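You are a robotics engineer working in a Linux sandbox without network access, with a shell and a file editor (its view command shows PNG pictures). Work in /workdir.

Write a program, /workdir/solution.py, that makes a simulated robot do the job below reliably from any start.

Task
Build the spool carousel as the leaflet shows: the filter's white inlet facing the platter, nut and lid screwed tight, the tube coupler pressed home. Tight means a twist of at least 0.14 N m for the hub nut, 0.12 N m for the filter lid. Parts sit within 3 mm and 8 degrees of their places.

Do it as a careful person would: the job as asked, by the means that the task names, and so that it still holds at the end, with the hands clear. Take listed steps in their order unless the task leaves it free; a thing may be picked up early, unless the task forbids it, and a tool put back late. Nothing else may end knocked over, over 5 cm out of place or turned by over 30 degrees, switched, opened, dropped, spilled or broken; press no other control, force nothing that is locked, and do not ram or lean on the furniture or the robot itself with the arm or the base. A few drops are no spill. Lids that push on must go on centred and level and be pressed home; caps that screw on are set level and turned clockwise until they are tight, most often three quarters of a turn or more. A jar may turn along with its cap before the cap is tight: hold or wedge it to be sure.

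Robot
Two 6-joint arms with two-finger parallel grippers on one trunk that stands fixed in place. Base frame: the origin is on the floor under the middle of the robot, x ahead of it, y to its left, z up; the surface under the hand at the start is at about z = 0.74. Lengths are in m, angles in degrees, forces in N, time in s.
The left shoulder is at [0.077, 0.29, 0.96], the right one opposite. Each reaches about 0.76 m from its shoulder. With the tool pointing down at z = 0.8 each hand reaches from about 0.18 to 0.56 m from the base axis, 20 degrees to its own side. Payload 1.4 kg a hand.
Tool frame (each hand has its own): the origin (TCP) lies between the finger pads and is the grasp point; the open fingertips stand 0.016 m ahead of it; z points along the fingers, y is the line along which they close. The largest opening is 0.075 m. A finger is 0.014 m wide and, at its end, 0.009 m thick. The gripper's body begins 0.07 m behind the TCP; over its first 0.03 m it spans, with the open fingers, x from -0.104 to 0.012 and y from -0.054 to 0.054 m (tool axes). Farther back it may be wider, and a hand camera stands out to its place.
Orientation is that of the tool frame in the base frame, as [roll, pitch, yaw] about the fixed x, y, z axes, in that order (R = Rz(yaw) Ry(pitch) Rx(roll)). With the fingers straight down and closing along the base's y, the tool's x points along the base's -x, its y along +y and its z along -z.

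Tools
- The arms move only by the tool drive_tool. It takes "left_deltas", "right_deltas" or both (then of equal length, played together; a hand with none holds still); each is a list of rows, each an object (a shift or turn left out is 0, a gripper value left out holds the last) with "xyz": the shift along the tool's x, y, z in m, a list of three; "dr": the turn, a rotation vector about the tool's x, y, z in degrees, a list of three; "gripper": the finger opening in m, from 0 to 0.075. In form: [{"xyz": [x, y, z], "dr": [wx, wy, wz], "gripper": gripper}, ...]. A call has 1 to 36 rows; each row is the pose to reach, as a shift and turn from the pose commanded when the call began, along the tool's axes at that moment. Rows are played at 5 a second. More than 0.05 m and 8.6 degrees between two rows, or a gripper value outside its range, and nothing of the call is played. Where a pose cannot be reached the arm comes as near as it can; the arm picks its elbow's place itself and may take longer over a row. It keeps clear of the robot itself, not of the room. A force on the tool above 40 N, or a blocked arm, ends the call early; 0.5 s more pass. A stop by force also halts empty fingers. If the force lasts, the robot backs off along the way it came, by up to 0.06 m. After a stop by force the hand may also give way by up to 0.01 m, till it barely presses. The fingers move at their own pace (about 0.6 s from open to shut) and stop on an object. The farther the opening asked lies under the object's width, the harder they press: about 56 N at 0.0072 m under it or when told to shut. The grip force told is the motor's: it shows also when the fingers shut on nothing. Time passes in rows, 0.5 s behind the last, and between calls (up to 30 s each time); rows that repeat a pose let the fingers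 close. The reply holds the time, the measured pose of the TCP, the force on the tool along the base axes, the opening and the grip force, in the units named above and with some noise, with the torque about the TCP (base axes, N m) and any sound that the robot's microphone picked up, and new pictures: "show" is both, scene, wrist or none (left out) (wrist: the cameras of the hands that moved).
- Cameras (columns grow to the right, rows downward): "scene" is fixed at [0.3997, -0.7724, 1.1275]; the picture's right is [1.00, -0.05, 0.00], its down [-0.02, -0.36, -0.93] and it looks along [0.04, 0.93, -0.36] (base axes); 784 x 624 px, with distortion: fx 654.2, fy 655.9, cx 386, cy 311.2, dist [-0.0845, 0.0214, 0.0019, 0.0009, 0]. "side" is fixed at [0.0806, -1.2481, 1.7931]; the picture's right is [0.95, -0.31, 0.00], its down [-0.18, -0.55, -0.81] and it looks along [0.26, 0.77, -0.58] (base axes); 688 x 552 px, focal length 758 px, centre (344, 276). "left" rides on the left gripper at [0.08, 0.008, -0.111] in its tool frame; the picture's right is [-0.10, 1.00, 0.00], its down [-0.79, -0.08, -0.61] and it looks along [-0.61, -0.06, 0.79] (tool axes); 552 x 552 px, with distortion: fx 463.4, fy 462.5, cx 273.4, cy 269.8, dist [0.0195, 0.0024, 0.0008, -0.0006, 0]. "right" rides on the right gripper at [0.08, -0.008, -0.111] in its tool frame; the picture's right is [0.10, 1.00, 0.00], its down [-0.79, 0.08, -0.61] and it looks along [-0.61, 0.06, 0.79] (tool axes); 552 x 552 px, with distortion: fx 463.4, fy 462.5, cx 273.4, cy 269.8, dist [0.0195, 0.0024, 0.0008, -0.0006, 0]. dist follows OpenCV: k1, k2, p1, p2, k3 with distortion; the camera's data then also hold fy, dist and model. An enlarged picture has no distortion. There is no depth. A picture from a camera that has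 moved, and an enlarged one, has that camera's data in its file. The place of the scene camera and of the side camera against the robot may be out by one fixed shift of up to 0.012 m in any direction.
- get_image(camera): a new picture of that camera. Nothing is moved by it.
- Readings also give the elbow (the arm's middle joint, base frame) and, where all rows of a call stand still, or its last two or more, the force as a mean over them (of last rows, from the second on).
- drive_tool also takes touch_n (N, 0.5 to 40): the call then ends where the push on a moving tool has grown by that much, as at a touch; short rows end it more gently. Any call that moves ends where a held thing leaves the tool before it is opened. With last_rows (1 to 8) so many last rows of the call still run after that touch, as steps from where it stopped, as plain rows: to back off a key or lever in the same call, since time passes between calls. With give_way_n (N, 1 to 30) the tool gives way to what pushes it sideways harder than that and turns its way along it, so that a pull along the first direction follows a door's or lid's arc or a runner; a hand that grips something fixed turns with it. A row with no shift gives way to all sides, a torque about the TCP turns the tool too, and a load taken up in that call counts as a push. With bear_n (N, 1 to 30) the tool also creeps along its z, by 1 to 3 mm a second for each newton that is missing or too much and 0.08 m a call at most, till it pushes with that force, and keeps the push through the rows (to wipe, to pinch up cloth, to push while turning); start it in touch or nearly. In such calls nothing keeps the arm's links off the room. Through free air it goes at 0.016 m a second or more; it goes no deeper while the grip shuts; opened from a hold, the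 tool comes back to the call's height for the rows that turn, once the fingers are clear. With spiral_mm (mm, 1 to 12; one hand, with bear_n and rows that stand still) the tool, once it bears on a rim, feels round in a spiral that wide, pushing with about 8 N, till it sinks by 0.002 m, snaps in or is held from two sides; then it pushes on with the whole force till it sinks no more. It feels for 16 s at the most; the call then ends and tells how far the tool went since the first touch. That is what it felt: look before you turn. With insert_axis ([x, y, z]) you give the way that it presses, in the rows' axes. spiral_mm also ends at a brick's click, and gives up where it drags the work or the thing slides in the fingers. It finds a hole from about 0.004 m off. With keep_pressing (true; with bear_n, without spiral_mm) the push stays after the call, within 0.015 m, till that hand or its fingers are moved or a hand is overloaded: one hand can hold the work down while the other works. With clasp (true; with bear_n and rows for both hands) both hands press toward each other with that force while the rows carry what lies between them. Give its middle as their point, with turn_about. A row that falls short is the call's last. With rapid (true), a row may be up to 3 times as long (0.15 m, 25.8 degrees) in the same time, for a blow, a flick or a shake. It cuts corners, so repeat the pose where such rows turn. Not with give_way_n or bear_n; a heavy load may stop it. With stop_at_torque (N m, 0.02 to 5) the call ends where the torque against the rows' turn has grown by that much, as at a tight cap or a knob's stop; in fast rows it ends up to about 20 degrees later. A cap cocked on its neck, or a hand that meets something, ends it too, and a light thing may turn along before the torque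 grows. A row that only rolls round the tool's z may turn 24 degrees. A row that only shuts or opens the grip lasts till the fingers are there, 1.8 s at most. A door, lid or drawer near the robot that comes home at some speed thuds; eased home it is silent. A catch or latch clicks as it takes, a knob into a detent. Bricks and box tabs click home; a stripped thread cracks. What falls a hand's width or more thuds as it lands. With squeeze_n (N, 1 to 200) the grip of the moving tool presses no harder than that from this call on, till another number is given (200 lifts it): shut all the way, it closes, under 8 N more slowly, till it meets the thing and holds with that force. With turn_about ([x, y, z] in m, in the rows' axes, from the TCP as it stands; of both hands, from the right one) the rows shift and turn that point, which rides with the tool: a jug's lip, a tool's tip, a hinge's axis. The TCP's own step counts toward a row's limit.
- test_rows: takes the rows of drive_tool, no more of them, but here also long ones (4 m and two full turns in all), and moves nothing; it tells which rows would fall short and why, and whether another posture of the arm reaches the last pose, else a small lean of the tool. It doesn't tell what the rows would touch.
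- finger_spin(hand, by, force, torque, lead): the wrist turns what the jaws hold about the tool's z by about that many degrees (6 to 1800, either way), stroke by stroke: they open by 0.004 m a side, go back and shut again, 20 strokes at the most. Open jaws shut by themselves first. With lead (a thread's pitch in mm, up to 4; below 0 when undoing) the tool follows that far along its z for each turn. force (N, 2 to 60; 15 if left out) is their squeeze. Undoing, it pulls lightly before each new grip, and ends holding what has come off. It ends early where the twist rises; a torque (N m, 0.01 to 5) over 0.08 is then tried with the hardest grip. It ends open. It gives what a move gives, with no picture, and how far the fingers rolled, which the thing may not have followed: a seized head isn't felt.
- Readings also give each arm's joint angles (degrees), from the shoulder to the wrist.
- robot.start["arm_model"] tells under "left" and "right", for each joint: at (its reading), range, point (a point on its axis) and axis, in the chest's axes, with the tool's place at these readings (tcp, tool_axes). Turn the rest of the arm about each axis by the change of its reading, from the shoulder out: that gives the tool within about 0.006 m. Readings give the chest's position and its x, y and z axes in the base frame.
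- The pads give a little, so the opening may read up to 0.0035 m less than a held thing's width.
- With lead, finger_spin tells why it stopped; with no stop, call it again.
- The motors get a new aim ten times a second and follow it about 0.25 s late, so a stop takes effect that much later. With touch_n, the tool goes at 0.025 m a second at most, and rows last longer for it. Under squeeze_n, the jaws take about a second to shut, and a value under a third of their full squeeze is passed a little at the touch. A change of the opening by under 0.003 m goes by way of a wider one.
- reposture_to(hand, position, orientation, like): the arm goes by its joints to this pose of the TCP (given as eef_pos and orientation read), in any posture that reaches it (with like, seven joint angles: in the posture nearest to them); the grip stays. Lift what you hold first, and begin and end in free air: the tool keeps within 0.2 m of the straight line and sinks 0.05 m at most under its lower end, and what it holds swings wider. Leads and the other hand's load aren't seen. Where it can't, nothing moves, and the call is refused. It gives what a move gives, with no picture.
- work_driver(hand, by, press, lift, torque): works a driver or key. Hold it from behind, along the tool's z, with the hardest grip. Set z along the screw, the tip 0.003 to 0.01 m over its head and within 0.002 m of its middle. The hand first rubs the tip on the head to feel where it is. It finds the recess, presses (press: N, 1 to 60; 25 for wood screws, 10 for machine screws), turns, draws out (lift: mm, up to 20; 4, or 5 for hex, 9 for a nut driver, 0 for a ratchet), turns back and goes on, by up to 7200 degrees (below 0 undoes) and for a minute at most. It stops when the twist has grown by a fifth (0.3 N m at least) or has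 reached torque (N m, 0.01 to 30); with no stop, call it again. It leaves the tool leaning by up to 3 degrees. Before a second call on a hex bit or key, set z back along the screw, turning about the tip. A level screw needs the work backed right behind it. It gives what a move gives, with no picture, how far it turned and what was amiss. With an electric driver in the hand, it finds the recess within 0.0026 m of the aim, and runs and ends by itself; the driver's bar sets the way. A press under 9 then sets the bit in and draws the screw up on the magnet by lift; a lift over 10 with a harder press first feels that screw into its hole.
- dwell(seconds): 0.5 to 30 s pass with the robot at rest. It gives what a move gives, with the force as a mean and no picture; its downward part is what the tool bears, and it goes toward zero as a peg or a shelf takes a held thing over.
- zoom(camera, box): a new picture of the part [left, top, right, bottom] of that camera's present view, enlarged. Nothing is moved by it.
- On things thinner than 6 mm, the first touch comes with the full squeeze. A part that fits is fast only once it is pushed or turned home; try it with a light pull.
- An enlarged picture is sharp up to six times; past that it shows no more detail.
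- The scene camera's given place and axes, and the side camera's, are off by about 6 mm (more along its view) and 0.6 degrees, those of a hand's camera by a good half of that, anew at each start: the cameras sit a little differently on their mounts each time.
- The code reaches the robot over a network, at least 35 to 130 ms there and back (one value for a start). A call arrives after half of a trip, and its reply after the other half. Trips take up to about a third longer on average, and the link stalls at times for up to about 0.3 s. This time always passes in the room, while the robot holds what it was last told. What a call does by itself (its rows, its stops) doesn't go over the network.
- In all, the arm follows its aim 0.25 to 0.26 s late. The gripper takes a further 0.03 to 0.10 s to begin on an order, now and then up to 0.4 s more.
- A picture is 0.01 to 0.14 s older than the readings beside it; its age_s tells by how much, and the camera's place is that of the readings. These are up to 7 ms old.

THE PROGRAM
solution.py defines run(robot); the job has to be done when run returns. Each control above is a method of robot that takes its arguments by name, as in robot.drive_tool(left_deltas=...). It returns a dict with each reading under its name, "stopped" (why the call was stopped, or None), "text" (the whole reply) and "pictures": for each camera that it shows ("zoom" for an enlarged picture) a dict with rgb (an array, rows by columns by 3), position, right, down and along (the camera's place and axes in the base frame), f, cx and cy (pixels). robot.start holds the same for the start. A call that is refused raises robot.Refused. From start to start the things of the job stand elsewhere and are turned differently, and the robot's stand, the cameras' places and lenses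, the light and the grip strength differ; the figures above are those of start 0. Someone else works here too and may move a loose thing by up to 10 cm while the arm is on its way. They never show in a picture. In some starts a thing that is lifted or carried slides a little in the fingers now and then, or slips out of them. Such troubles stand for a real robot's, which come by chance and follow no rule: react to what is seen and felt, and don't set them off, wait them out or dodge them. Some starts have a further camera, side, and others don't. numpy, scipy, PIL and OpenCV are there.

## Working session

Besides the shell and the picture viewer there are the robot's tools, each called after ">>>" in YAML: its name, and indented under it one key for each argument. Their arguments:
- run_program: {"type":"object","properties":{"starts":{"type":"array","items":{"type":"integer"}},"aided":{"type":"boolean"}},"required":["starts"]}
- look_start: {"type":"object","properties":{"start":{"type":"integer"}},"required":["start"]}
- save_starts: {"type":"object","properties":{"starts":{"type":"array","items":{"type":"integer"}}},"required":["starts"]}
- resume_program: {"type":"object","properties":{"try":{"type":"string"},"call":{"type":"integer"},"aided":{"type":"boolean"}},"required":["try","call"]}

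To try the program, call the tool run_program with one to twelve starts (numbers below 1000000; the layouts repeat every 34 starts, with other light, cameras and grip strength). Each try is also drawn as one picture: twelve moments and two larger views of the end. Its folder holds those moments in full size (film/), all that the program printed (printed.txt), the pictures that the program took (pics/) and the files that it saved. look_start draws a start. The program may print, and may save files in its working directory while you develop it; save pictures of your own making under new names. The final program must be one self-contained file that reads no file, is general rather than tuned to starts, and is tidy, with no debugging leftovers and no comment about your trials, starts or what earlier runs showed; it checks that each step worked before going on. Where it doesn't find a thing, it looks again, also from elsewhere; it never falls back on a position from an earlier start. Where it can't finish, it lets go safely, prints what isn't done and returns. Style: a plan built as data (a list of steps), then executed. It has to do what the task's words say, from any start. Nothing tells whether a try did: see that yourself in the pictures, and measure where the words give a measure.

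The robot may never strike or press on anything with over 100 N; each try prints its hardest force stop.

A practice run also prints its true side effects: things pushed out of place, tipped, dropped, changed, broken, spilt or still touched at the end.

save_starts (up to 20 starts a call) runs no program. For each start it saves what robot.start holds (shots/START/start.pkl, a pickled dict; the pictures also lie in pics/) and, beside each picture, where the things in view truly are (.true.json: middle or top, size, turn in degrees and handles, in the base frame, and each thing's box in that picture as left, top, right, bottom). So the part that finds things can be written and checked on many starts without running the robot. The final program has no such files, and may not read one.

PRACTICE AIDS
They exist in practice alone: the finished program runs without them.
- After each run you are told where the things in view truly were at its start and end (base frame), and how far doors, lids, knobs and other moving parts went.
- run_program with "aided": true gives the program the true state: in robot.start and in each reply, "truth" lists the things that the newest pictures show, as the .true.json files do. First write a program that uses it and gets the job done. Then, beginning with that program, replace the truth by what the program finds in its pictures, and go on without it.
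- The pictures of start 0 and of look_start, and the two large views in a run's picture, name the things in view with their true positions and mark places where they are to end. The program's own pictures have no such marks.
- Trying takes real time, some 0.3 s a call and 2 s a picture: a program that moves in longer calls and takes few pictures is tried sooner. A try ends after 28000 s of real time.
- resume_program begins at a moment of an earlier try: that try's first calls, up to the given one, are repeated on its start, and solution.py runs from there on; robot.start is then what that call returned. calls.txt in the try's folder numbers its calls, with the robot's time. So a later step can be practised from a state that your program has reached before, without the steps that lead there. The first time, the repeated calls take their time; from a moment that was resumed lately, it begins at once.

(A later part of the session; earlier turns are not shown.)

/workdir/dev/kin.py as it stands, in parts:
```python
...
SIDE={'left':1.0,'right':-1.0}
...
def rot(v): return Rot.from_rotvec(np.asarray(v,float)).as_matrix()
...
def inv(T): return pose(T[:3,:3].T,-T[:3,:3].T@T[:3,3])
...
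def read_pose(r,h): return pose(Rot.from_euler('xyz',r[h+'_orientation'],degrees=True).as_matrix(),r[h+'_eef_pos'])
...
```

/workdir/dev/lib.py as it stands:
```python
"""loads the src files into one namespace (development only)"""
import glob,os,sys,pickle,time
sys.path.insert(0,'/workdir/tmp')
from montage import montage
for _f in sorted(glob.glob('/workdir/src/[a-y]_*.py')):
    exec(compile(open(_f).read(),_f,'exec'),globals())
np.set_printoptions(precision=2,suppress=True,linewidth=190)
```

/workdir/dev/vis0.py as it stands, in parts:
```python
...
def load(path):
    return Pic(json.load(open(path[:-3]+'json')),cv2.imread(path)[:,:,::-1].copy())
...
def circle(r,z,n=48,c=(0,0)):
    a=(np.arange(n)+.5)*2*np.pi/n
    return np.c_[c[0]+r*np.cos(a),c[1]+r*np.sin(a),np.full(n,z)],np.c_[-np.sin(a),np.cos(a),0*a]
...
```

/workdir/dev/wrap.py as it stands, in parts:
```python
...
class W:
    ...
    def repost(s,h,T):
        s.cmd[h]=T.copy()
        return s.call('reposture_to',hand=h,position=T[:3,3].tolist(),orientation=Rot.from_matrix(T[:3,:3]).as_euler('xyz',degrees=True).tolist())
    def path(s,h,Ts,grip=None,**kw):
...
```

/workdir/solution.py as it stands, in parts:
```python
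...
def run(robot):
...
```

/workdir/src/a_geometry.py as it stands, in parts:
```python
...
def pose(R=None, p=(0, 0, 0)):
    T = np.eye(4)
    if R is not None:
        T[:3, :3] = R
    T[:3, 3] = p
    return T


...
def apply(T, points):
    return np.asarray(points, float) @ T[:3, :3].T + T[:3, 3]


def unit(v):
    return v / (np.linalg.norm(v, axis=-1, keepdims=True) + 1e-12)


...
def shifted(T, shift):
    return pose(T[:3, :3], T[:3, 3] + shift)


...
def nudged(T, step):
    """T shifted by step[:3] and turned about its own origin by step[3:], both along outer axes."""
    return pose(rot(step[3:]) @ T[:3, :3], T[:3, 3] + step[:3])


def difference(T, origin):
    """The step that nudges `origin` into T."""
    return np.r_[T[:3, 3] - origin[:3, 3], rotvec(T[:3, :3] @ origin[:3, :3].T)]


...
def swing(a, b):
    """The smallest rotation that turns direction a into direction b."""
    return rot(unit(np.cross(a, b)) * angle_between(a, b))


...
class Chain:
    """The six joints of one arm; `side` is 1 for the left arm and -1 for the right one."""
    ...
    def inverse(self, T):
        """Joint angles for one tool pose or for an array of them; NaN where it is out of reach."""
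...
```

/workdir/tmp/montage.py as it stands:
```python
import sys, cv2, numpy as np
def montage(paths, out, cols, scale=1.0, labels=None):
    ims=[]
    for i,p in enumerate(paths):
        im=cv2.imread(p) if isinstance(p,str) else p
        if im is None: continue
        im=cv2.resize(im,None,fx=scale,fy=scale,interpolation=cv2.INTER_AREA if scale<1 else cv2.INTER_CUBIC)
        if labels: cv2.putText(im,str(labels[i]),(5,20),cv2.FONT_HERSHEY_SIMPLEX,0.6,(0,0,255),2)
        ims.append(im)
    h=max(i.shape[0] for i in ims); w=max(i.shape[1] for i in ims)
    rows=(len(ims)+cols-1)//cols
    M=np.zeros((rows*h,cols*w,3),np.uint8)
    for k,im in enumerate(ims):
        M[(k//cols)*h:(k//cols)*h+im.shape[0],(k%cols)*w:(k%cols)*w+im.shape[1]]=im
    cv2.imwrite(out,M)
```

```bash
cd /workdir/src && cat > b_solids.py <<'E'


# ---------------------------------------------------------------------------------------------
# Solids. They are given in mm. Each tells its edges as seen from an eye (points, directions and
# weights), a sample of its surface, and which rays it blocks.
# ---------------------------------------------------------------------------------------------

def seen_edges(points, tangents, normals_a, normals_b, eye):
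    """Keeps the edges that face the eye; outlines count in full, creases the less the flatter."""
    front_a, front_b = (((eye - points) * n).sum(1) > 0 for n in (normals_a, normals_b))
    crease = np.where((normals_a * normals_b).sum(1) < 0.4, 0.4, 0.0)
    weights = np.where(front_a != front_b, 1.0, crease * front_a)
    keep = weights > 0
    return points[keep], tangents[keep], weights[keep]


def polar(radius, angle, height):
    return np.stack(np.broadcast_arrays(radius * np.cos(angle), radius * np.sin(angle), height), -1)


class Turned:
    """A body of revolution. Its (radius, height) profile runs out along the bottom and back on top."""

    GRID = 0.1 * MM

    def __init__(self, colour, profile, frame=None, lobes=(0, 0.0)):
        self.colour, self.frame = colour, np.eye(4) if frame is None else frame
        self.profile = np.array(profile, float) * MM
        self.lobes, self.notch = lobes[0], lobes[1] * MM
        self.steps = np.roll(self.profile, -1, 0) - self.profile
        self.normals = unit(self.steps[:, ::-1] * [1, -1])
        self.radius, self.low, self.high = self.profile[:, 0].max(), self.profile[:, 1].min(), self.profile[:, 1].max()
        cells = np.round((self.profile - [0, self.low]) / self.GRID).astype(np.int32)
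        section = cv2.fillPoly(np.zeros(cells.max(0)[::-1] + 3, np.uint8), [cells + [0, 1]], 1)
        self.section = cv2.erode(section, np.ones((3, 3), np.uint8)) > 0
        self.rims = [np.vstack(c) for c in zip(*(self.rim(i) for i, p in enumerate(self.profile) if p[0] > 0))]

    def cut(self, radius, angle):
        """How deep the notches between the lobes go."""
        return (radius > self.radius - 1.5 * MM) * self.notch * (1 - abs(np.cos(self.lobes * angle / 2)))

    def rim(self, i):
        radius, height = self.profile[i]
        count = 4 * self.lobes if self.cut(radius, 0.1) else int(np.clip(radius / MM * 4, 16, 90))
        angle = (np.arange(count) + 0.5) * 2 * np.pi / count
        points, ahead = (polar(radius - self.cut(radius, a), a, height) for a in (angle, angle + 1e-3))
        facing = np.arctan2(*(ahead - points).T[1::-1]) - np.pi / 2
        return (points, unit(ahead - points), *(polar(n[0], facing, n[1]) for n in self.normals[[i - 1, i]]))

    def edges(self, eye):
        found = [seen_edges(*self.rims, eye)]
        for start, step, normal in zip(self.profile, self.steps, self.normals):
            if normal[0] > 0.5 and step[1] > 2.5 * MM and not self.lobes:
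                touch = (start[0] + step[0] * (eye[2] - start[1]) / step[1]) / (np.hypot(*eye[:2]) + 1e-9)
                count = int(np.clip(step[1] / (1.5 * MM), 3, 16))
                radius, height = (start + np.outer((np.arange(count) + 0.5) / count, step)).T
                for side in (-1, 1) if abs(touch) < 1 else ():
                    points = polar(radius, np.arctan2(eye[1], eye[0]) + side * np.arccos(touch), height)
                    found.append((points, np.tile(unit(points[1] - points[0]), (count, 1)), np.ones(count)))
        return [np.concatenate(c) for c in zip(*found)]

    def surface(self, count, rng):
        areas = np.linalg.norm(self.steps, axis=1) * (self.profile[:, 0] + self.steps[:, 0] / 2) * 2 * np.pi
        i, angle = rng.choice(len(areas), count, p=areas / areas.sum()), rng.uniform(0, 2 * np.pi, count)
        radius, height = (self.profile[i] + self.steps[i] * rng.uniform(0.15, 0.85, (count, 1))).T
        return (polar(radius - self.cut(radius, angle), angle, height),
                polar(self.normals[i, 0], angle, self.normals[i, 1]), areas.sum())

    def corners(self):
        return self.rims[0]

    def blocks(self, starts, eye):
        rays = unit(eye - starts) + 1e-9
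        slab = np.sort(([self.low, self.high] - starts[:, 2:]) / rays[:, 2:], 1)
        flat = (rays[:, :2] ** 2).sum(1)
        middle = -(starts[:, :2] * rays[:, :2]).sum(1) / flat
        half = np.sqrt(np.maximum(middle ** 2 - ((starts[:, :2] ** 2).sum(1) - self.radius ** 2) / flat, 0))
        enter = np.maximum(np.maximum(slab[:, 0], middle - half), 0.5 * MM)
        leave = np.minimum(slab[:, 1], middle + half)
        hit = leave > enter
        along = enter[hit, None] + np.outer((leave - enter)[hit], np.linspace(0.02, 0.98, 24))
        x, y, z = np.moveaxis(starts[hit, None] + along[..., None] * rays[hit, None], -1, 0)
        radius = np.hypot(x, y)
        radius += self.cut(radius, np.arctan2(y, x)) if self.lobes else 0
        column = np.minimum(np.round(radius / self.GRID).astype(int), self.section.shape[1] - 1)
        hit[hit] = self.section[np.round((z - self.low) / self.GRID).astype(int) + 1, column].any(1)
        return hit


class Ball(Turned):
    """A sphere that rests on its origin."""

    def __init__(self, colour, radius):
        angle = np.linspace(0, np.pi, 13)
        super().__init__(colour, np.c_[radius * np.sin(angle).round(6), radius * (1 - np.cos(angle))])

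    def edges(self, eye):
        sight = eye - UP * self.radius
        near = self.radius / np.linalg.norm(sight)
        angle, R = np.arange(40) * 2 * np.pi / 40, swing(UP, sight)
        points = polar(np.sqrt(1 - near ** 2), angle, near) @ R.T * self.radius + UP * self.radius
        return points, polar(1.0, angle + np.pi / 2, 0.0) @ R.T, np.ones(40)


class Convex:
    """The convex hull of some points."""

    def __init__(self, colour, points, frame=None):
        self.colour, self.frame = colour, np.eye(4) if frame is None else frame
        self.points = np.array(points, float) * MM
        hull = ConvexHull(self.points)
        self.faces, self.normals = self.points[hull.simplices], hull.equations[:, :3]
        self.planes = np.unique(hull.equations.round(6), axis=0)
        found = []
        for i, k in np.ndindex(hull.neighbors.shape):
            j = hull.neighbors[i, k]
            a, b = np.delete(self.faces[i], k, 0)
            length = np.linalg.norm(b - a)
            if i < j and self.normals[i] @ self.normals[j] < 0.9999 and length > 2.5 * MM:
                count = int(np.clip(length / (2 * MM), 3, 30))
                found.append([a + np.outer((np.arange(count) + 1) / (count + 1), b - a)]
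                             + [np.tile(v, (count, 1)) for v in (unit(b - a), self.normals[i], self.normals[j])])
        self.rims = [np.vstack(c) for c in zip(*found)]

    def edges(self, eye):
        return seen_edges(*self.rims, eye)

    def surface(self, count, rng):
        a, b, c = self.faces.transpose(1, 0, 2)
        areas = np.linalg.norm(np.cross(b - a, c - a), axis=1) / 2
        i = rng.choice(len(areas), count, p=areas / areas.sum())
        return (self.faces[i] * rng.dirichlet([2, 2, 2], count)[..., None]).sum(1), self.normals[i], areas.sum()

    def corners(self):
        return self.points

    def blocks(self, starts, eye):
        rate = unit(eye - starts) @ self.planes[:, :3].T + 1e-12
        cross = -(starts @ self.planes[:, :3].T + self.planes[:, 3] + 0.1 * MM) / rate
        return np.where(rate < 0, cross, 0.5 * MM).max(1) < np.where(rate > 0, cross, np.inf).min(1)


def tube(colour, inner, outer, low, high, frame=None):
    return Turned(colour, [(inner, low), (outer, low), (outer, high), (inner, high)], frame)


def block(colour, xs, ys, zs, frame=None):
    return Convex(colour, [(x, y, z) for x in xs for y in ys for z in zs], frame)


def prism(colour, sides, levels):
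    """A regular prism; `levels` lists (half width across the flats, height)."""
    angle = (np.arange(sides) + 0.5) * 2 * np.pi / sides
    return Convex(colour, np.vstack([polar(w / np.cos(np.pi / sides), angle, float(z)) for w, z in levels]))


class Shape:
    """Several solids in one frame. `period` is the turn about z after which it looks the same (0: any)."""

    def __init__(self, solids, period=0.0):
        self.solids, self.period = solids, period
        rng = np.random.default_rng(0)
        samples = [s.surface(400, rng) for s in solids]
        total = sum(area for _, _, area in samples)
        kept = [(apply(s.frame, p[:n]), normals[:n] @ s.frame[:3, :3].T, np.full(n, s.colour))
                for s, (p, normals, area) in zip(solids, samples) for n in [int(400 * area / total)]]
        self.dots, self.normals, self.colours = (np.concatenate(c) for c in zip(*kept))
        self.corners = np.vstack([apply(s.frame, s.corners()) for s in solids])
        self.radius, self.height = np.hypot(*self.corners.T[:2]).max(), self.corners[:, 2].max()
        self.middle = UP * self.height / 2

    def blocks(self, points, eye):
        return np.any([s.blocks(apply(inv(s.frame), points), apply(inv(s.frame), eye)) for s in self.solids], 0)

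    def edges(self, eye):
        found = []
        for solid in self.solids:
            points, tangents, weights = solid.edges(apply(inv(solid.frame), eye))
            found.append((apply(solid.frame, points), tangents @ solid.frame[:3, :3].T, weights))
        points, tangents, weights = (np.concatenate(c) for c in zip(*found))
        free = ~self.blocks(points, eye)
        return points[free], tangents[free], weights[free]

    def skin(self, eye):
        """The surface samples that the eye sees, and their colours."""
        facing = (unit(eye - self.dots) * self.normals).sum(1) > 0.2
        seen = facing & ~self.blocks(self.dots, eye)
        return self.dots[seen], self.colours[seen]
E
cat > d_vision.py <<'E'


# ---------------------------------------------------------------------------------------------
# Pictures
# ---------------------------------------------------------------------------------------------

HUES = {'red': (350, 372), 'orange': (12, 33), 'yellow': (33, 62), 'green': (85, 145),
        'teal': (150, 190), 'blue': (198, 238), 'pink': (315, 350)}


class View:
    """A picture, its lens, the camera's pose, and the (shape, pose) pairs that hide things in it."""

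    def __init__(self, picture, place=None, blockers=(), white=(1, 1, 1)):
        self.rgb, self.blockers = np.asarray(picture['rgb']), list(blockers)
        self.focus = np.array([picture['f'], picture.get('fy', picture['f'])], float)
        self.centre = np.array([picture['cx'], picture['cy']], float)
        self.lens = np.array(picture.get('dist', np.zeros(5)), float)
        u, _, v = np.linalg.svd(np.array([picture['right'], picture['down'], picture['along']]).T)
        self.told = pose(u @ v, picture['position'])
        self.place = self.told if place is None else place
        self.balanced = cv2.GaussianBlur((self.rgb / np.array(white)).astype(np.float32), (0, 0), 0.6)
        self.image = np.sqrt(self.balanced) * 22
        self.size = np.array(self.rgb.shape[1::-1])
        self.cache = {}

    @property
    def eye(self):
        return self.place[:3, 3]

    def project(self, points):
        local = apply(inv(self.place), points)
        x, y = np.moveaxis(local[..., :2] / np.maximum(local[..., 2:], 1e-3), -1, 0)
        k1, k2, p1, p2, k3 = self.lens
        r2 = np.minimum(x * x + y * y, 2.0)
        gain = 1 + r2 * (k1 + r2 * (k2 + r2 * k3))
        bent = [x * gain + 2 * p1 * x * y + p2 * (r2 + 2 * x * x), y * gain + p1 * (r2 + 2 * y * y) + 2 * p2 * x * y]
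        return np.stack(bent, -1) * self.focus + self.centre

    def ray(self, pixel):
        K = np.array([[self.focus[0], 0, self.centre[0]], [0, self.focus[1], self.centre[1]], [0, 0, 1]])
        x, y = cv2.undistortPoints(np.array([[pixel]], float), K, self.lens)[0, 0]
        return self.place[:3, :3] @ [x, y, 1]

    def on_level(self, pixel, height):
        ray = self.ray(pixel)
        return self.eye + ray * (height - self.eye[2]) / min(ray[2], -1e-3)

    def pixel_size(self, point):
        return max(apply(inv(self.place), point)[2], 0.01) / self.focus[0]

    def shows(self, points, others=(), border=3):
        """Which points lie in the picture and are not hidden."""
        pixels = self.project(points)
        seen = ((pixels > border) & (pixels < self.size - 1 - border)).all(1)
        for shape, T in self.blockers + list(others):
            if seen.any():
                seen[seen] = ~shape.blocks(apply(inv(T), points[seen]), apply(inv(T), self.eye))
        return seen

    def mask(self, colour):
        """The pixels of a colour; 'dark' and 'pale' are the greys below and above the table's."""
        if not self.cache:
            hue, saturation, value = cv2.split(cv2.cvtColor(self.balanced, cv2.COLOR_RGB2HSV))
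            grey = (saturation < 0.36) | (value < 30)
            level = np.percentile(value[grey], 75) if grey.any() else 255
            self.cache = {name: ((hue - low) % 360 < high - low) & ~grey for name, (low, high) in HUES.items()}
            self.cache.update(dark=(grey & (value < 0.62 * level)), pale=grey & (value > 0.4 * level), steel=grey)
        return self.cache[colour]

    def sample(self, image, pixels):
        pixels = pixels.astype(np.float32)
        return cv2.remap(image, pixels[..., 0], pixels[..., 1], cv2.INTER_LINEAR, borderMode=cv2.BORDER_REPLICATE)

    def steps(self, pixels, normals, reach):
        """Offsets and strengths of the three sharpest steps along each normal."""
        along = np.arange(-reach - 1, reach + 1.01, 0.5)
        line = pixels[:, None] + normals[:, None] * along[:, None]
        aside = normals[:, None, ::-1] * [1.5, -1.5]
        profile = sum(self.sample(self.image, line + k * aside) for k in (-1, 0, 1)) / 3
        slope = np.linalg.norm(profile[:, 2:] - profile[:, :-2], axis=2) / 3 ** 0.5
        before, here, after = slope[:, :-2], slope[:, 1:-1], slope[:, 2:]
        peaks = np.where((here > before) & (here >= after), here, 0)
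        offsets = along[2:-2] + 0.25 * (before - after) / np.minimum(before - 2 * here + after, -1e-6)
        best = np.argsort(-peaks, 1)[:, :3]
        return np.take_along_axis(offsets, best, 1), np.take_along_axis(peaks, best, 1)


def outline(view, shape, T, others=()):
    """The visible edges of a shape, in its own frame."""
    points, tangents, weights = shape.edges(apply(inv(T), view.eye))
    seen = view.shows(apply(T, points), others)
    return points[seen], tangents[seen], weights[seen]


def edge_pixels(view, T, points, tangents):
    pixels = view.project(apply(T, points))
    return pixels, unit(view.project(apply(T, points + 1e-4 * tangents)) - pixels)[:, ::-1] * [1, -1]


def colour_share(view, shape, T, others=()):
    """The share of a shape's visible surface that has the right colour in the picture."""
    dots, colours = shape.skin(apply(inv(T), view.eye))
    dots = apply(T, dots)
    seen = view.shows(dots, others)
    pixels = view.project(dots[seen]).round().astype(int)
    right = [view.mask(c)[v, u] for c, (u, v) in zip(colours[seen], pixels)]
    return np.mean(right) if right else 0.0


def slide(view, shape, T, reach, others=()):
    """Slides a shape level by up to `reach` to where its edges fit best. Gives the pose and a score."""
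    points, tangents, weights = outline(view, shape, T, others)
    if len(points) < 12:
        return T, 0.0
    middle = apply(T, shape.middle)
    size = view.pixel_size(middle)
    shrink = int(max(1, round(min(max(reach / 14, 0.5 * MM), shape.radius / 8) / size)))
    span = int(np.clip(reach / size / shrink, 2, 40))
    if ('slopes', shrink) not in view.cache:
        view.mask('dark')
        small = cv2.resize(view.image, None, fx=1 / shrink, fy=1 / shrink, interpolation=cv2.INTER_AREA)
        dx, dy = (cv2.Sobel(cv2.GaussianBlur(small, (0, 0), 0.8), -1, *d) / 8 for d in ((1, 0), (0, 1)))
        turned = np.stack([(dx * dx - dy * dy).mean(2), (2 * dx * dy).mean(2)])
        view.cache['slopes', shrink] = np.pad(turned / (np.hypot(*turned) + 25), ((0, 0), (40, 42), (40, 42)))
    slopes = view.cache['slopes', shrink]
    every = 1 + len(points) // 200
    pixels, normals = edge_pixels(view, T, points[::every], tangents[::every])
    cells = ((pixels + 0.5) / shrink).astype(int) + 40 - span
    windows = np.lib.stride_tricks.sliding_window_view(slopes, (2 * span + 1,) * 2, (1, 2))[:, cells[:, 1], cells[:, 0]]
    doubled = np.stack([normals[:, 0] ** 2 - normals[:, 1] ** 2, 2 * normals.prod(1)]) * weights[::every]
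    scores = np.einsum('cn,cnij->ij', doubled, windows) / (weights[::every].sum() + 6)
    shift = (np.array(np.unravel_index(scores.argmax(), scores.shape))[::-1] - span) * shrink
    ray = view.ray(view.project(middle) + shift)
    level = ray[2] < -0.3 * np.linalg.norm(ray)
    depth = (middle[2] - view.eye[2]) / ray[2] if level else size * view.focus[0]
    return shifted(T, view.eye + ray * depth - middle), scores.max()


@dataclass
class Fit:
    """A pose found in pictures, with the information behind it and the share of its edges that were found."""
    pose: np.ndarray
    info: np.ndarray
    share: float
    seen: float


def fit_edges(views, shape, T, spread, start=2 * MM, others=(), prior=None):
    """Fits a shape's edges to pictures. `spread` is how far the pose may lie from `prior` (T if left out)."""
    prior = T if prior is None else prior
    stiffness = np.diag(1.0 / np.square(spread)) if np.ndim(spread) == 1 else np.linalg.inv(spread)
    for turn, scale in enumerate((1, 0.7, 0.5, 0.35, 0.2, 0.1, 0.05, 0, 0)):
        if turn % 3 == 0:
            outlines = [outline(view, shape, T, others) for view in views]
        info, pull, found, seen = np.zeros((6, 6)), np.zeros(6), 0.0, 0.0
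        for view, (points, tangents, weights) in zip(views, outlines):
            if len(points) < 6:
                continue
            size = view.pixel_size(apply(T, shape.middle))
            width = max(start * scale / size, 0.9, 0.2 * MM / size)
            pixels, normals = edge_pixels(view, T, points, tangents)
            offsets, strengths = view.steps(pixels, normals, np.ceil(2 * width))
            merit = np.where(strengths > 2, np.minimum(strengths, 15), 0) * np.exp(-0.5 * (offsets / width) ** 2)
            best = np.arange(len(points)), merit.argmax(1)
            miss, trust = offsets[best], np.clip((strengths[best] - 2) / 5, 0, 1)
            world = apply(T, points)
            local = apply(inv(view.place), world)
            across = np.c_[normals, -(normals * local[:, :2]).sum(1) / local[:, 2]] * view.focus[0] / local[:, 2:]
            across = across @ view.place[:3, :3].T
            J = np.c_[across, np.cross(world - T[:3, 3], across)]
            weight = weights * trust / (1 + (miss / (0.45 * width)) ** 2) ** 2 * min(1, 50 / weights.sum())
            weight = weight / (0.35 * width) ** 2
            info += J.T @ (J * weight[:, None])
            pull += J.T @ (weight * miss)
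            found += (weights * trust * (abs(miss) < 0.8 * width)).sum()
            seen += weights.sum()
        T = nudged(T, np.linalg.solve(info + stiffness, pull + stiffness @ difference(prior, T)))
    return Fit(T, info, found / (seen + 1e-9), seen)
E
cat > c_parts.py <<'E'


# ---------------------------------------------------------------------------------------------
# The kit. Each part has its origin in the middle of its underside; the base has it under the axle.
# ---------------------------------------------------------------------------------------------

def at(x=0.0, y=0.0, z=0.0, turn=0.0):
    """A pose given in mm and degrees."""
    return pose(rot(UP * turn * DEG), np.array([x, y, z]) * MM)


DIMS = dict(
    base=dict(t=4, ri=36, ro=48, sw=10.2, sh=24, si=6.2, sc=1.5, ra=3.9, rt=2.8, c=1.3),
    cage=dict(R=42, ri=10.3, ro=13.5, h=7.5, rh=10.5, hh=17.5, rb=4.4, w=2.5, hs=4),
    platter=dict(R=65, t=4, a=52, b=59, rh=16.5, c=1.2, H=26, rs=11.2, d=19, rb=4.6),
    adapter=dict(R=25.5, z=12, rt=21.5, H=22, ri=17),
    bearing=dict(R=11, H=7, c=.5, a=6, b=9.6, ri=4.1),
    washer=dict(R=10, H=2, ri=4.4),
    nut=dict(R=14, H=12, ri=4.4, n=1.4),
    post=dict(w=6, c=1, H=80),
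    housing=dict(w=10, z=12, R=16, z2=32, rn=13.3, H=38, ri=11, zi=22, r1=3.5, r2=4.5, x2=24, f=15),
    felt=dict(R=10, H=19),
    lid=dict(R=17.5, H=13, ri=3.3, n=0.8),
    coupler=dict(rs=2.8, z1=6.5, w=6, z2=16.5, rc=5, z3=20, rt=2, H=45),
    ball=dict(R=9.5))


def make(name, D=None):
    d = type('D', (), D or DIMS[name])
    if name == 'base':
        wall = [(x, s * x, z) for x, z in ((d.si, d.t), (d.sw, d.t), (d.sw, d.sh), (d.si + d.sc, d.sh), (d.si, d.sh - d.sc)) for s in (-1, 1)]
        return Shape([block('dark', (-72, 140), (-72, 72), (0, d.t)), tube('steel', d.ri, d.ro, d.t, d.t + 0.05),
                      Turned('steel', [(0, d.t), (d.ra, d.t), (d.ra, 67 - d.c), (d.rt, 67), (0, 67)])]
                     + [Convex('orange', wall, at(120, turn=a)) for a in range(0, 360, 90)], 2 * np.pi)
    if name == 'cage':
        return Shape([tube('yellow', d.rb, d.rh, 0, d.hh)] + [s for a in range(0, 360, 60) for s in (
            tube('yellow', d.ri, d.ro, 0, d.h, at(turn=a) @ at(d.R)),
            block('yellow', (d.rh - 1, d.R - d.ro + 1), (-d.w, d.w), (0, d.hs), at(turn=a)),
            block('yellow', (d.ro - 1, d.R - d.ro + 1), (-d.w, d.w), (0, d.hs), at(turn=a) @ at(d.R, turn=120)))], 60 * DEG)
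    if name == 'platter':
        return Shape([tube('teal', d.rb, d.R, 0, d.t), tube('dark', d.a, d.b, d.t, d.t + 0.05),
                      Turned('teal', [(d.rb, d.t), (d.rh, d.t), (d.rh, d.H - d.c), (d.rh - d.c, d.H), (d.rs, d.H), (d.rs, d.d), (d.rb, d.d)])])
    if name == 'adapter':
        return Shape([Turned('pale', [(d.ri, 0), (d.R, 0), (d.R, d.z), (d.rt, d.H), (d.ri, d.H)])])
    if name == 'bearing':
        return Shape([Turned('steel', [(d.ri, 0), (d.R - d.c, 0), (d.R, d.c), (d.R, d.H - d.c), (d.R - d.c, d.H), (d.ri, d.H)]), tube('red', d.a, d.b, d.H, d.H + 0.05)])
    if name == 'washer':
        return Shape([tube('yellow', d.ri, d.R, 0, d.H)])
    if name == 'nut':
        return Shape([Turned('green', [(d.ri, 0), (d.R, 0), (d.R, d.H), (d.ri, d.H)], lobes=(10, d.n))], 36 * DEG)
    if name == 'post':
        return Shape([prism('blue', 4, [(d.w - d.c, 0), (d.w, d.c), (d.w, d.H - d.c), (d.w - d.c, d.H)])], 90 * DEG)
    if name == 'housing':
        return Shape([prism('orange', 4, [(d.w, 0), (d.w, d.z)]),
                      Turned('orange', [(0, d.z), (d.R, d.z), (d.R, d.z2), (d.rn, d.z2), (d.rn, d.H), (d.ri, d.H), (d.ri, d.f), (0, d.f)]),
                      Turned('pale', [(0, 15.5), (d.r1, 15.5), (d.r1, d.x2 - 3), (d.r2, d.x2), (0, d.x2)], pose(rot([0, -np.pi / 2, 0]), UP * d.zi * MM))], 2 * np.pi)
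    if name == 'felt':
        return Shape([tube('pink', 0, d.R, 0, d.H)])
    if name == 'lid':
        return Shape([Turned('dark', [(d.ri, 0), (d.R, 0), (d.R, d.H), (d.ri, d.H)], lobes=(18, d.n))], 20 * DEG)
    if name == 'coupler':
        return Shape([Turned('yellow', [(0, 0), (d.rs - 1, 0), (d.rs, 1.5), (d.rs, d.z1), (0, d.z1)]), prism('yellow', 6, [(d.w, d.z1), (d.w, d.z2)]),
                      tube('blue', 0, d.rc, d.z2, d.z3), tube('pale', 0, d.rt, d.z3, d.H)], 60 * DEG)
    if name == 'ball':
        return Shape([Ball('steel', d.R)])


SHAPES = {name: make(name) for name in DIMS}
E
cat >> /workdir/dev/lib.py <<'E'
def overlay(view,items,sc=1.0,box=None,r=1):
    im=cv2.resize(view.rgb[:,:,::-1].copy(),None,fx=sc,fy=sc,interpolation=cv2.INTER_CUBIC)
    for k,it in enumerate(items):
        shape,T=it[:2];P,D,w=outline(view,shape,T,it[2] if len(it)>2 else ())
        if len(P)==0: continue
        for p,x in zip(view.project(apply(T,P)),w):
            cv2.circle(im,tuple(int(round(v*8)) for v in (p+.5)*sc-.5),8*r,[(0,0,255),(255,0,255),(0,255,0)][k%3] if x>.9 else (255,128,0),-1,cv2.LINE_AA,3)
    if box is not None:
        c=(view.project(box[0])*sc).astype(int);h=int(box[1]/view.pixel_size(box[0])*sc)
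        im=cv2.getRectSubPix(im,(2*h,2*h),tuple(map(float,c)));im=cv2.resize(im,(box[2],box[2]),interpolation=cv2.INTER_AREA)
    return im
E
cd /workdir/dev && cat > dims.py <<'E'
from lib import *
import json
L=pickle.load(open('../runs/006_start10/log.pkl','rb'))
th={t['name']:t for t in json.load(open('../shots/10/pics/000_scene.true.json'))['things']}
N=dict(cage='ball cage',platter='spool platter',bearing='ball bearing',washer='brass washer',post='filter post',adapter='hub adapter',housing='filter housing',nut='hub nut',felt='felt wiper',lid='hub nut',ball='steel ball')
def V(i): return View(list(L[i][2]['pictures'].values())[0])
# picture index, pixel (in 497-scale montage cell) of the part's middle
S=dict(cage=[(62,250,225),(66,252,222),(70,250,230)],platter=[(74,250,185),(78,250,215),(82,243,220)],bearing=[(86,235,272),(90,220,270),(94,198,232)],washer=[(98,236,288),(102,214,278),(106,185,248)],
 post=[(110,238,235),(114,225,235),(118,218,230)],adapter=[(173,296,268),(181,296,290)],housing=[(185,338,275),(189,303,240)],nut=[(209,338,280)],lid=[(221,188,130)],ball=[(122,223,237),(130,228,268)],felt=[(173,8,408),(181,35,360)])
def first(name):
    sh=SHAPES[name];out=[]
    z=th[N[name]]['foot_top_z'][0]
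    for i,u,v in S[name]:
        vw=V(i);p=vw.on_level(np.array([u,v])/.9,z+sh.height/2)-sh.middle;best=None
        for a in np.arange(0,sh.period+1e-6,min(sh.period/6,15*DEG) or 1):
          for k in(.95,1,1.05):
            T,s=slide(vw,sh,pose(rot(UP*a),vw.eye+(p+sh.middle-vw.eye)*k-sh.middle),.004)
            if best is None or s>best[0]: best=(s,T)
        f=fit_edges([vw],sh,best[1],[.01]*3+[.05]*3,start=3*MM);f=fit_edges([vw],sh,f.pose,[.01]*3+[.05]*3,start=1*MM)
        out.append((vw,f))
    return out
if __name__=='__main__':
    ims=[];lab=[]
    for name in sys.argv[1:]:
        t=time.time()
        for vw,f in first(name):
            sh=SHAPES[name];ims.append(overlay(vw,[(sh,f.pose)],2,(apply(f.pose,sh.middle),max(sh.radius,sh.height/2)*1.25,490)));lab.append('%s %.2f c%.2f'%(name,f.share,colour_share(vw,sh,f.pose)))
        print(name,time.time()-t)
    montage(ims,'../tmp/a.png',4,1,lab)
E
python3 dims.py cage platter bearing washer adapter housing
```

```text
cage 3.7082223892211914
platter 0.9865636825561523
bearing 0.6488995552062988
washer 0.5144574642181396
adapter 0.47181153297424316
housing 1.4935476779937744
```

View /workdir/tmp/a.png

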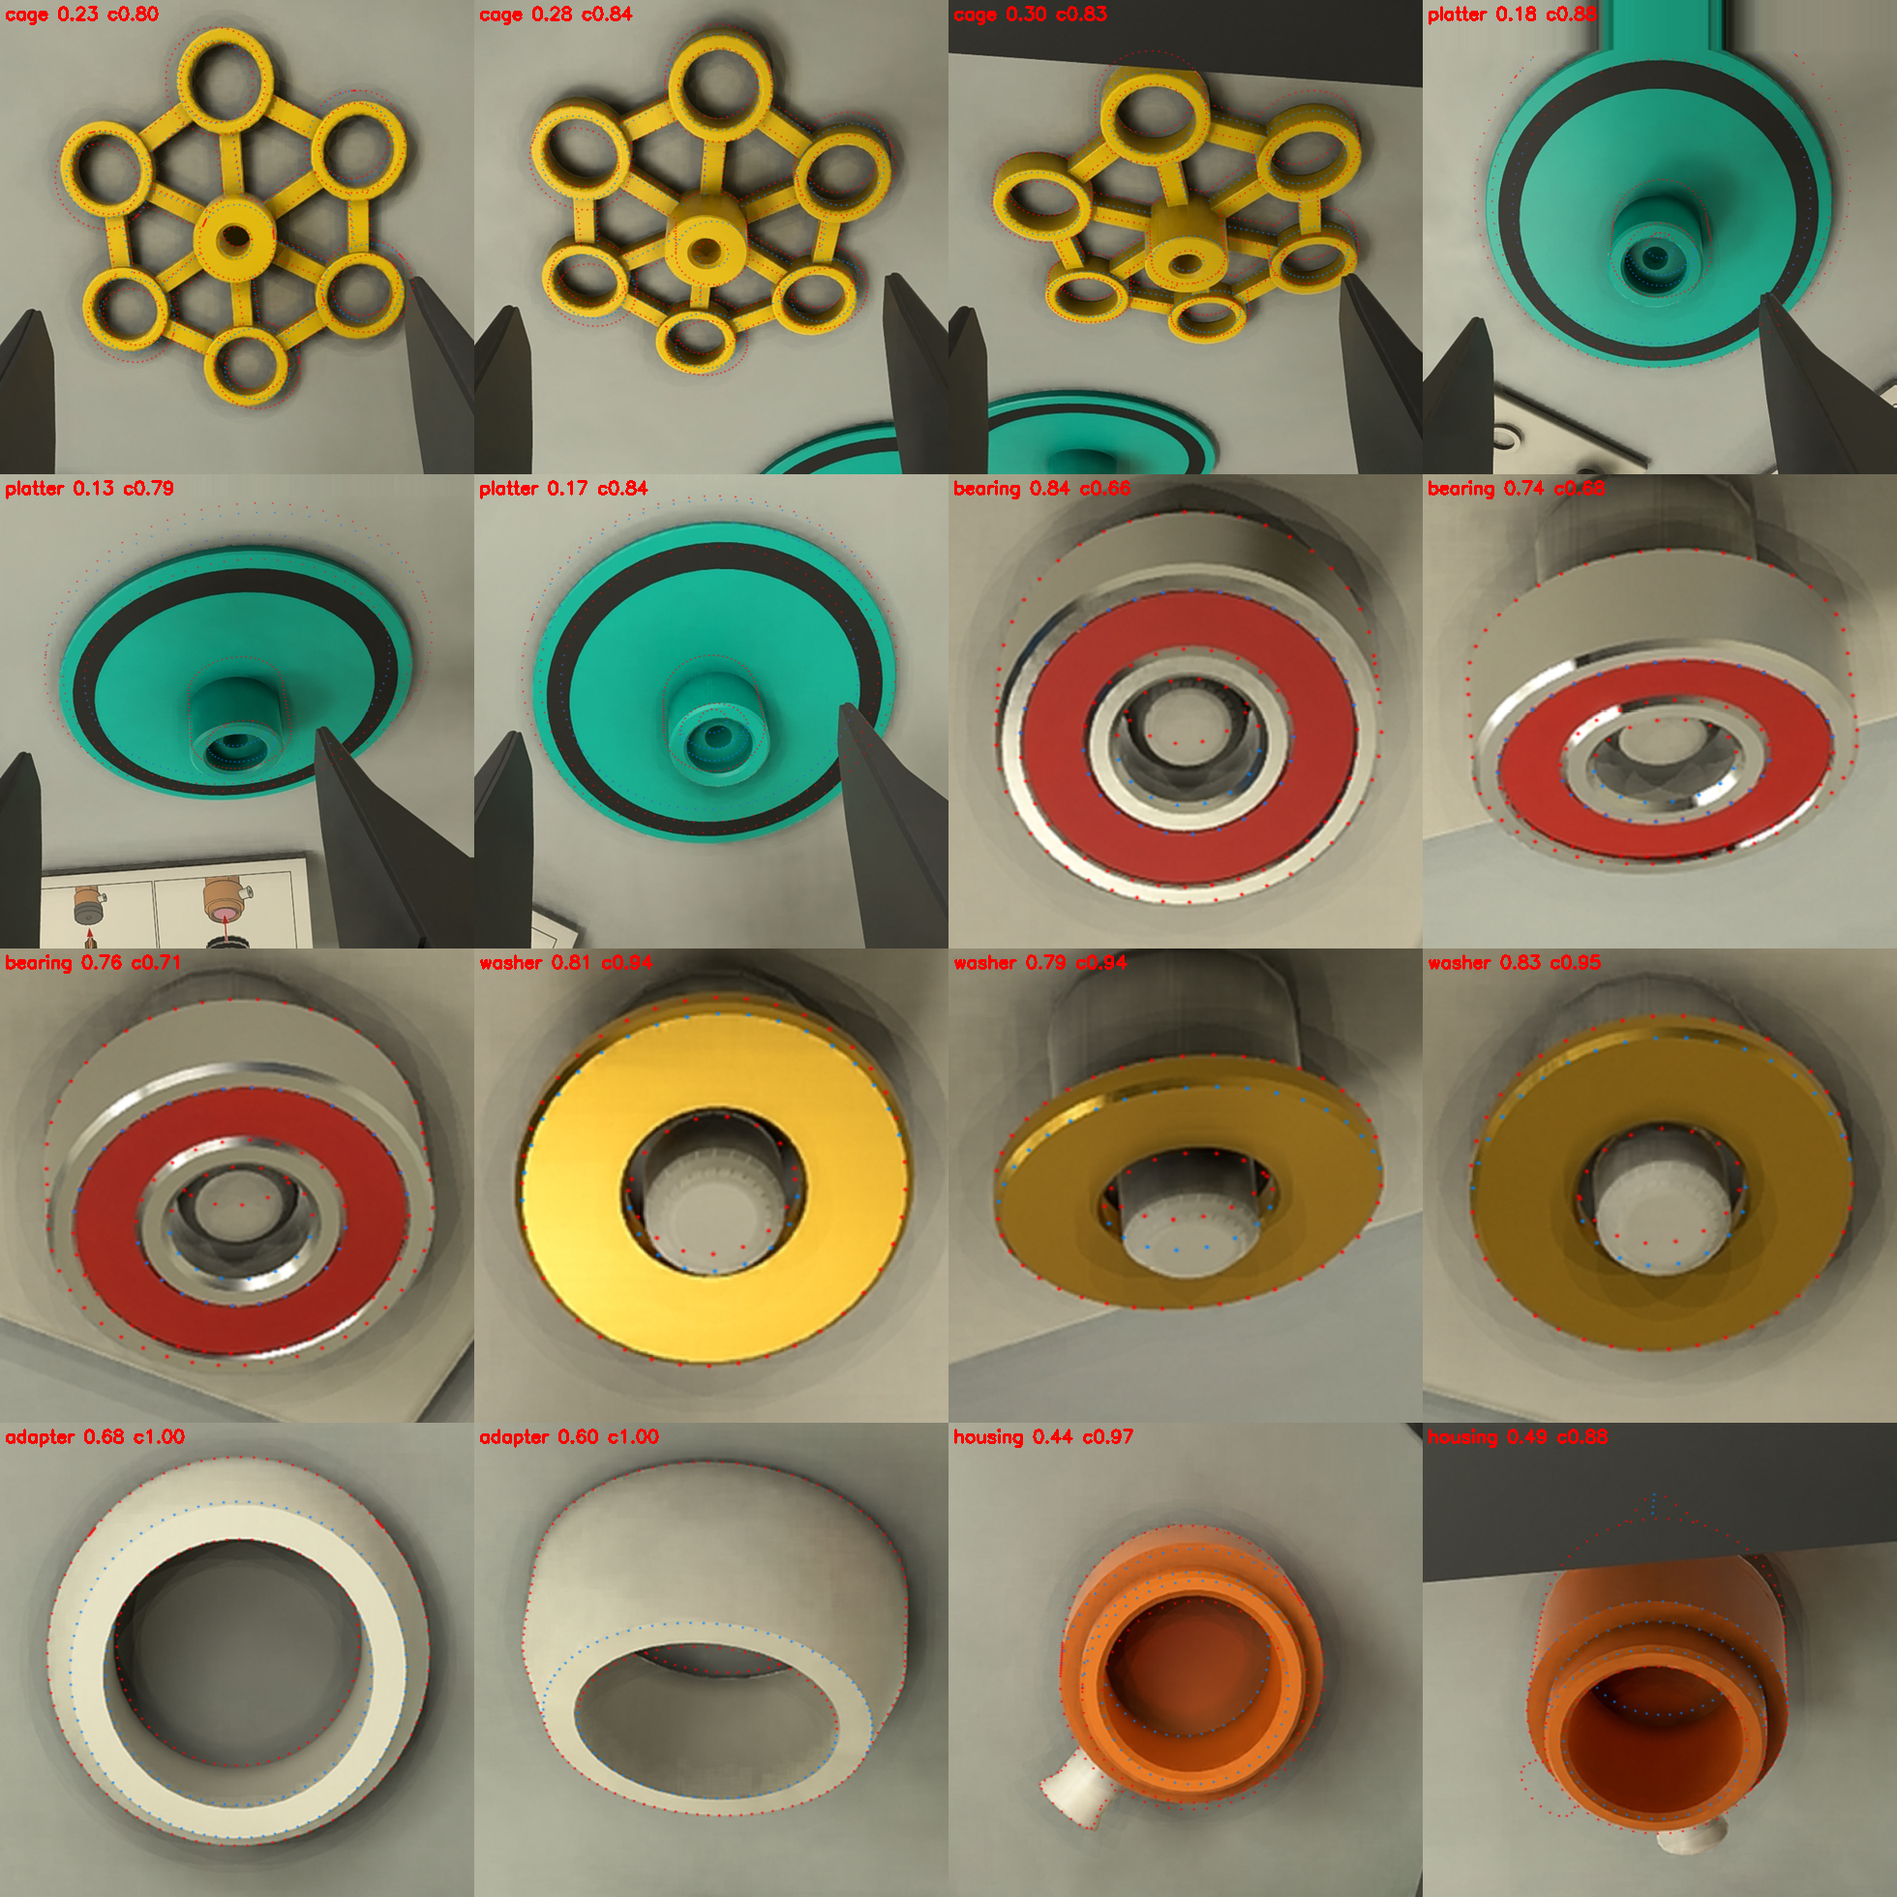

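```bash
cd /workdir/dev && cat > cal3.py <<'E'
from lib import *
import kin,json
def rough(h,r):
    T=kin.read_pose(r,h);w=r[h+'_grip_width']*500
    return [(Shape([Convex('dark',[(x,s*(w+y),z) for x,z,t in((10,20,8),(-10,20,8),(12,-60,26),(-100,-60,26),(-100,-45,20)) for y in(-4,t)]) for s in(-1,1)]+[block('dark',(-104,14),(-54,54),(-100,-56))]),T)]
def views(run):
    L=pickle.load(open(f'../runs/{run}/log.pkl','rb'));out=[]
    if run.startswith('005'):
        fs=[f for f in sorted(glob.glob(f'../runs/{run}/pics/*.png')) if('left' in f or 'right' in f) and '000_' not in f]
        for e,f in zip([l for l in L if l[1].get('show')],fs):
            h='left' if 'left' in f else 'right';d=json.load(open(f[:-3]+'json'));d['rgb']=cv2.imread(f)[:,:,::-1].copy();out.append((h,e[2],d,e[3][h],'cal'))
    else:
        for e in L:
            if e[0]=='drive_tool' and e[1].get('tag') in('cal','lash','axle','socket'):
                h=list(e[2]['pictures'])[0];out.append((h,e[2],e[2]['pictures'][h],e[3][h],e[1]['tag']))
    return out
def measure(run,c,yaw):
    B=pose(rot(UP*yaw*DEG),[c[0],c[1],.74])@at(-34);sh=SHAPES['base'];O=[]
    for h,r,d,C,tag in views(run):
        v=View(d,blockers=rough(h,r));best=None
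        for a in(-4,0,4):
            T,s=slide(v,sh,B@at(turn=a),.025)
            f=fit_edges([v],sh,T,[.02]*3+[.06]*3,start=6*MM);f=fit_edges([v],sh,f.pose,[.02]*3+[.06]*3,start=2*MM)
            if best is None or f.share>best.share: best=f
        O.append(dict(h=h,q=Chain(kin.SIDE[h]).inverse(kin.read_pose(r,h)),qc=Chain(kin.SIDE[h]).inverse(C),X=inv(kin.read_pose(r,h))@v.told,v=v,f=best,tag=tag,r=r))
        print(run,h,tag,'%.2f %d'%(best.share,best.seen),difference(best.pose,B)*[1e3,1e3,1e3,57,57,57],np.sqrt(np.diag(np.linalg.inv(best.info+1e-3*np.eye(6))))*[1e3,1e3,1e3,57,57,57])
    return B,O
if __name__=='__main__':
    R={'005':measure('005_start0',(.362,.027),-102),'006':measure('006_start10',(.315,.081),-90),'009':measure('009_start10',(.315,.081),-90)}
    pickle.dump(R,open('cal3.pkl','wb'))
E
python3 cal3.py
```

```text
005_start0 left cal 0.88 432 [-1.91 -0.94 -1.59 -0.81  1.71 -2.21] [0.11 0.07 0.27 0.14 0.23 0.07]
005_start0 left cal 0.85 384 [ 1.64 -0.42 -1.32 -0.53  1.57 -2.45] [0.11 0.06 0.19 0.09 0.15 0.06]
005_start0 left cal 0.91 438 [ 0.29  1.04 -1.12 -0.71  1.92 -2.02] [0.06 0.05 0.18 0.11 0.16 0.05]
005_start0 left cal 0.87 343 [ 2.19  0.14 -1.09 -0.17  1.13 -2.65] [0.09 0.06 0.13 0.08 0.12 0.05]
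005_start0 left cal 0.93 321 [ 0.01 -2.46 -2.44 -0.78  1.66 -2.4 ] [0.06 0.08 0.24 0.13 0.14 0.05]
005_start0 left cal 0.94 413 [ 0.55 -4.1  -2.58 -0.9   1.48 -2.31] [0.05 0.1  0.25 0.14 0.1  0.04]
005_start0 left cal 0.87 488 [-1.18  0.91 -1.13 -1.08  1.64 -1.83] [0.06 0.05 0.16 0.12 0.15 0.05]
005_start0 left cal 0.91 321 [-3.4  -0.19 -1.31 -1.44  1.46 -2.08] [0.06 0.09 0.24 0.15 0.14 0.11]
005_start0 left cal 0.86 422 [-2.65  2.58 -0.55 -0.39  2.42 -2.14] [0.08 0.05 0.17 0.12 0.15 0.05]
005_start0 left cal 0.90 429 [ 2.27 -2.03 -1.53 -1.43  1.2  -2.02] [0.07 0.06 0.21 0.12 0.18 0.05]
005_start0 left cal 1.00 6 [ 4.97  2.58 -0.4   0.74 -0.64 -1.97] [3094.21 3402.51 6637.59 1049.54 1248.5   645.39]
005_start0 left cal 0.93 469 [-2.4  -3.75 -2.67 -0.5   1.84 -2.22] [0.13 0.07 0.26 0.14 0.16 0.07]
005_start0 left cal 0.87 389 [ 2.81  1.14 -1.75 -0.44  1.61 -2.18] [0.11 0.06 0.18 0.09 0.16 0.06]
005_start0 right cal 0.82 307 [ 0.59  5.9   9.16  0.33 -0.38  3.57] [0.1  0.09 0.25 0.12 0.16 0.11]
005_start0 right cal 0.80 309 [-0.41  6.34  9.31  0.6  -0.08  3.77] [0.06 0.05 0.19 0.14 0.15 0.1 ]
005_start0 right cal 0.79 272 [ 0.94  5.32 10.56 -0.24 -0.76  3.4 ] [0.1  0.06 0.17 0.1  0.13 0.14]
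005_start0 right cal 0.87 320 [ 1.78  7.67  8.61  1.02 -0.22  3.46] [0.05 0.1  0.22 0.15 0.13 0.1 ]
005_start0 right cal 0.87 314 [ 0.06 11.02  9.49  1.29 -0.36  3.82] [0.05 0.11 0.2  0.14 0.14 0.1 ]
005_start0 right cal 0.85 484 [ 0.28  5.7   9.96  1.1  -0.24  3.44] [0.07 0.05 0.15 0.1  0.19 0.05]
005_start0 right cal 0.84 317 [-1.26  6.44 10.08  1.05 -0.15  3.3 ] [0.09 0.06 0.22 0.1  0.15 0.06]
005_start0 right cal 0.83 358 [ 4.    6.34  9.32  1.32 -1.    3.16] [0.07 0.07 0.21 0.16 0.16 0.09]
005_start0 right cal 1.00 40 [ 3.24 -1.55  5.33 -0.57 -1.23  3.17] [0.28 0.36 0.69 0.36 0.34 0.13]
005_start0 right cal 0.79 507 [ 0.71 12.85  9.27  0.78 -0.14  3.75] [0.11 0.06 0.18 0.14 0.19 0.08]
005_start0 right cal 0.82 305 [ 2.    4.65  9.2   0.37 -0.27  3.46] [0.09 0.09 0.23 0.12 0.14 0.1 ]
006_start10 left cal 0.94 340 [ -1.57 -10.48   1.2   -0.46  -1.19  -0.7 ] [0.07 0.04 0.18 0.1  0.15 0.06]
006_start10 left cal 0.92 465 [-2.83 -7.29  1.45 -0.92 -1.04 -1.07] [0.05 0.05 0.2  0.14 0.18 0.05]
006_start10 left cal 0.88 473 [ 0.8  -8.83  0.24 -0.24 -1.45 -0.51] [0.05 0.05 0.16 0.11 0.17 0.05]
006_start10 left cal 0.90 375 [  3.94 -12.17   1.72  -0.7   -1.65  -0.74] [0.05 0.08 0.16 0.13 0.12 0.06]
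006_start10 left cal 0.87 357 [ -1.27 -12.66   5.28  -0.84  -1.4   -0.38] [0.13 0.06 0.13 0.09 0.1  0.09]
006_start10 left cal 0.90 472 [-0.28 -8.37  2.05 -0.69 -1.23 -0.38] [0.07 0.09 0.2  0.1  0.13 0.04]
006_start10 left cal 0.97 335 [-2.95 -7.15 -0.58 -0.65 -1.25 -0.76] [0.04 0.04 0.14 0.07 0.12 0.06]
006_start10 left axle 0.89 318 [-4.29 -8.4  -0.07 -1.18 -1.34 -1.04] [0.04 0.05 0.17 0.14 0.13 0.07]
006_start10 left axle 0.91 442 [-0.28 -7.67  1.19 -1.   -1.4  -0.57] [0.04 0.1  0.18 0.11 0.1  0.04]
006_start10 left axle 0.92 396 [ 0.97 -9.4   3.56 -0.56 -1.56 -0.06] [0.11 0.09 0.16 0.08 0.11 0.07]
006_start10 right cal 0.88 428 [-5.39 17.03  7.89  4.18  2.43 -0.02] [0.06 0.05 0.16 0.13 0.14 0.06]
006_start10 right cal 0.91 313 [-1.52  8.27 10.6   4.41  1.7  -0.78] [0.04 0.04 0.13 0.07 0.16 0.05]
006_start10 right cal 0.19 411 [ 9.15 32.7   2.28 -0.44  1.79 -5.6 ] [0.49 0.27 0.41 0.24 0.16 0.23]
006_start10 right cal 0.25 476 [ 1.56 32.5  -0.65  3.62 -0.21 -0.32] [0.31 0.37 0.68 0.22 0.32 0.11]
006_start10 right socket 0.85 287 [-1.75 15.39  7.21  3.9   1.83 -1.2 ] [0.09 0.07 0.36 0.19 0.16 0.05]
006_start10 right socket 0.90 315 [-2.97 12.52 13.15  4.22  1.81  0.23] [0.12 0.06 0.17 0.12 0.13 0.07]
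006_start10 right socket 0.16 322 [10.15 48.9   6.13 -1.18 -0.25 -5.04] [0.59 0.86 0.83 0.21 0.49 0.21]
009_start10 left lash 0.89 399 [-1.51 -9.16  0.01 -0.47 -1.13 -0.87] [0.08 0.05 0.23 0.13 0.21 0.05]
009_start10 left lash 0.89 399 [-1.29 -8.91  0.06 -0.57 -1.   -0.79] [0.08 0.06 0.23 0.13 0.21 0.05]
009_start10 left lash 0.92 406 [ 1.24 -9.12  0.09 -0.78 -1.41 -0.55] [0.09 0.07 0.27 0.15 0.19 0.05]
009_start10 left lash 0.92 416 [-0.49 -9.72  0.03 -0.49 -1.2  -0.83] [0.09 0.07 0.27 0.15 0.2  0.05]
009_start10 left lash 0.88 416 [-0.05 -9.63  0.07 -0.58 -1.3  -0.73] [0.09 0.07 0.26 0.14 0.2  0.05]
009_start10 left lash 0.92 419 [-0.2  -9.72  0.28 -0.58 -1.27 -0.81] [0.09 0.07 0.26 0.14 0.2  0.05]
009_start10 left lash 0.91 416 [-0.5  -9.53  0.04 -0.53 -1.3  -0.83] [0.09 0.07 0.27 0.14 0.21 0.05]
009_start10 left lash 0.87 418 [-0.61 -9.48  0.01 -0.67 -1.15 -0.88] [0.09 0.07 0.26 0.15 0.21 0.05]
009_start10 left lash 0.91 414 [-1.2  -9.02  0.1  -0.47 -1.12 -0.87] [0.08 0.06 0.24 0.13 0.21 0.05]
009_start10 left lash 0.90 418 [-1.04 -9.17  0.14 -0.54 -1.11 -0.9 ] [0.08 0.06 0.25 0.14 0.21 0.05]
009_start10 left lash 0.90 414 [-0.71 -9.3   0.19 -0.56 -1.21 -0.82] [0.08 0.06 0.24 0.13 0.21 0.05]
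009_start10 left lash 0.90 413 [-0.73 -9.66  0.09 -0.54 -1.24 -0.88] [0.08 0.06 0.24 0.13 0.21 0.05]
```

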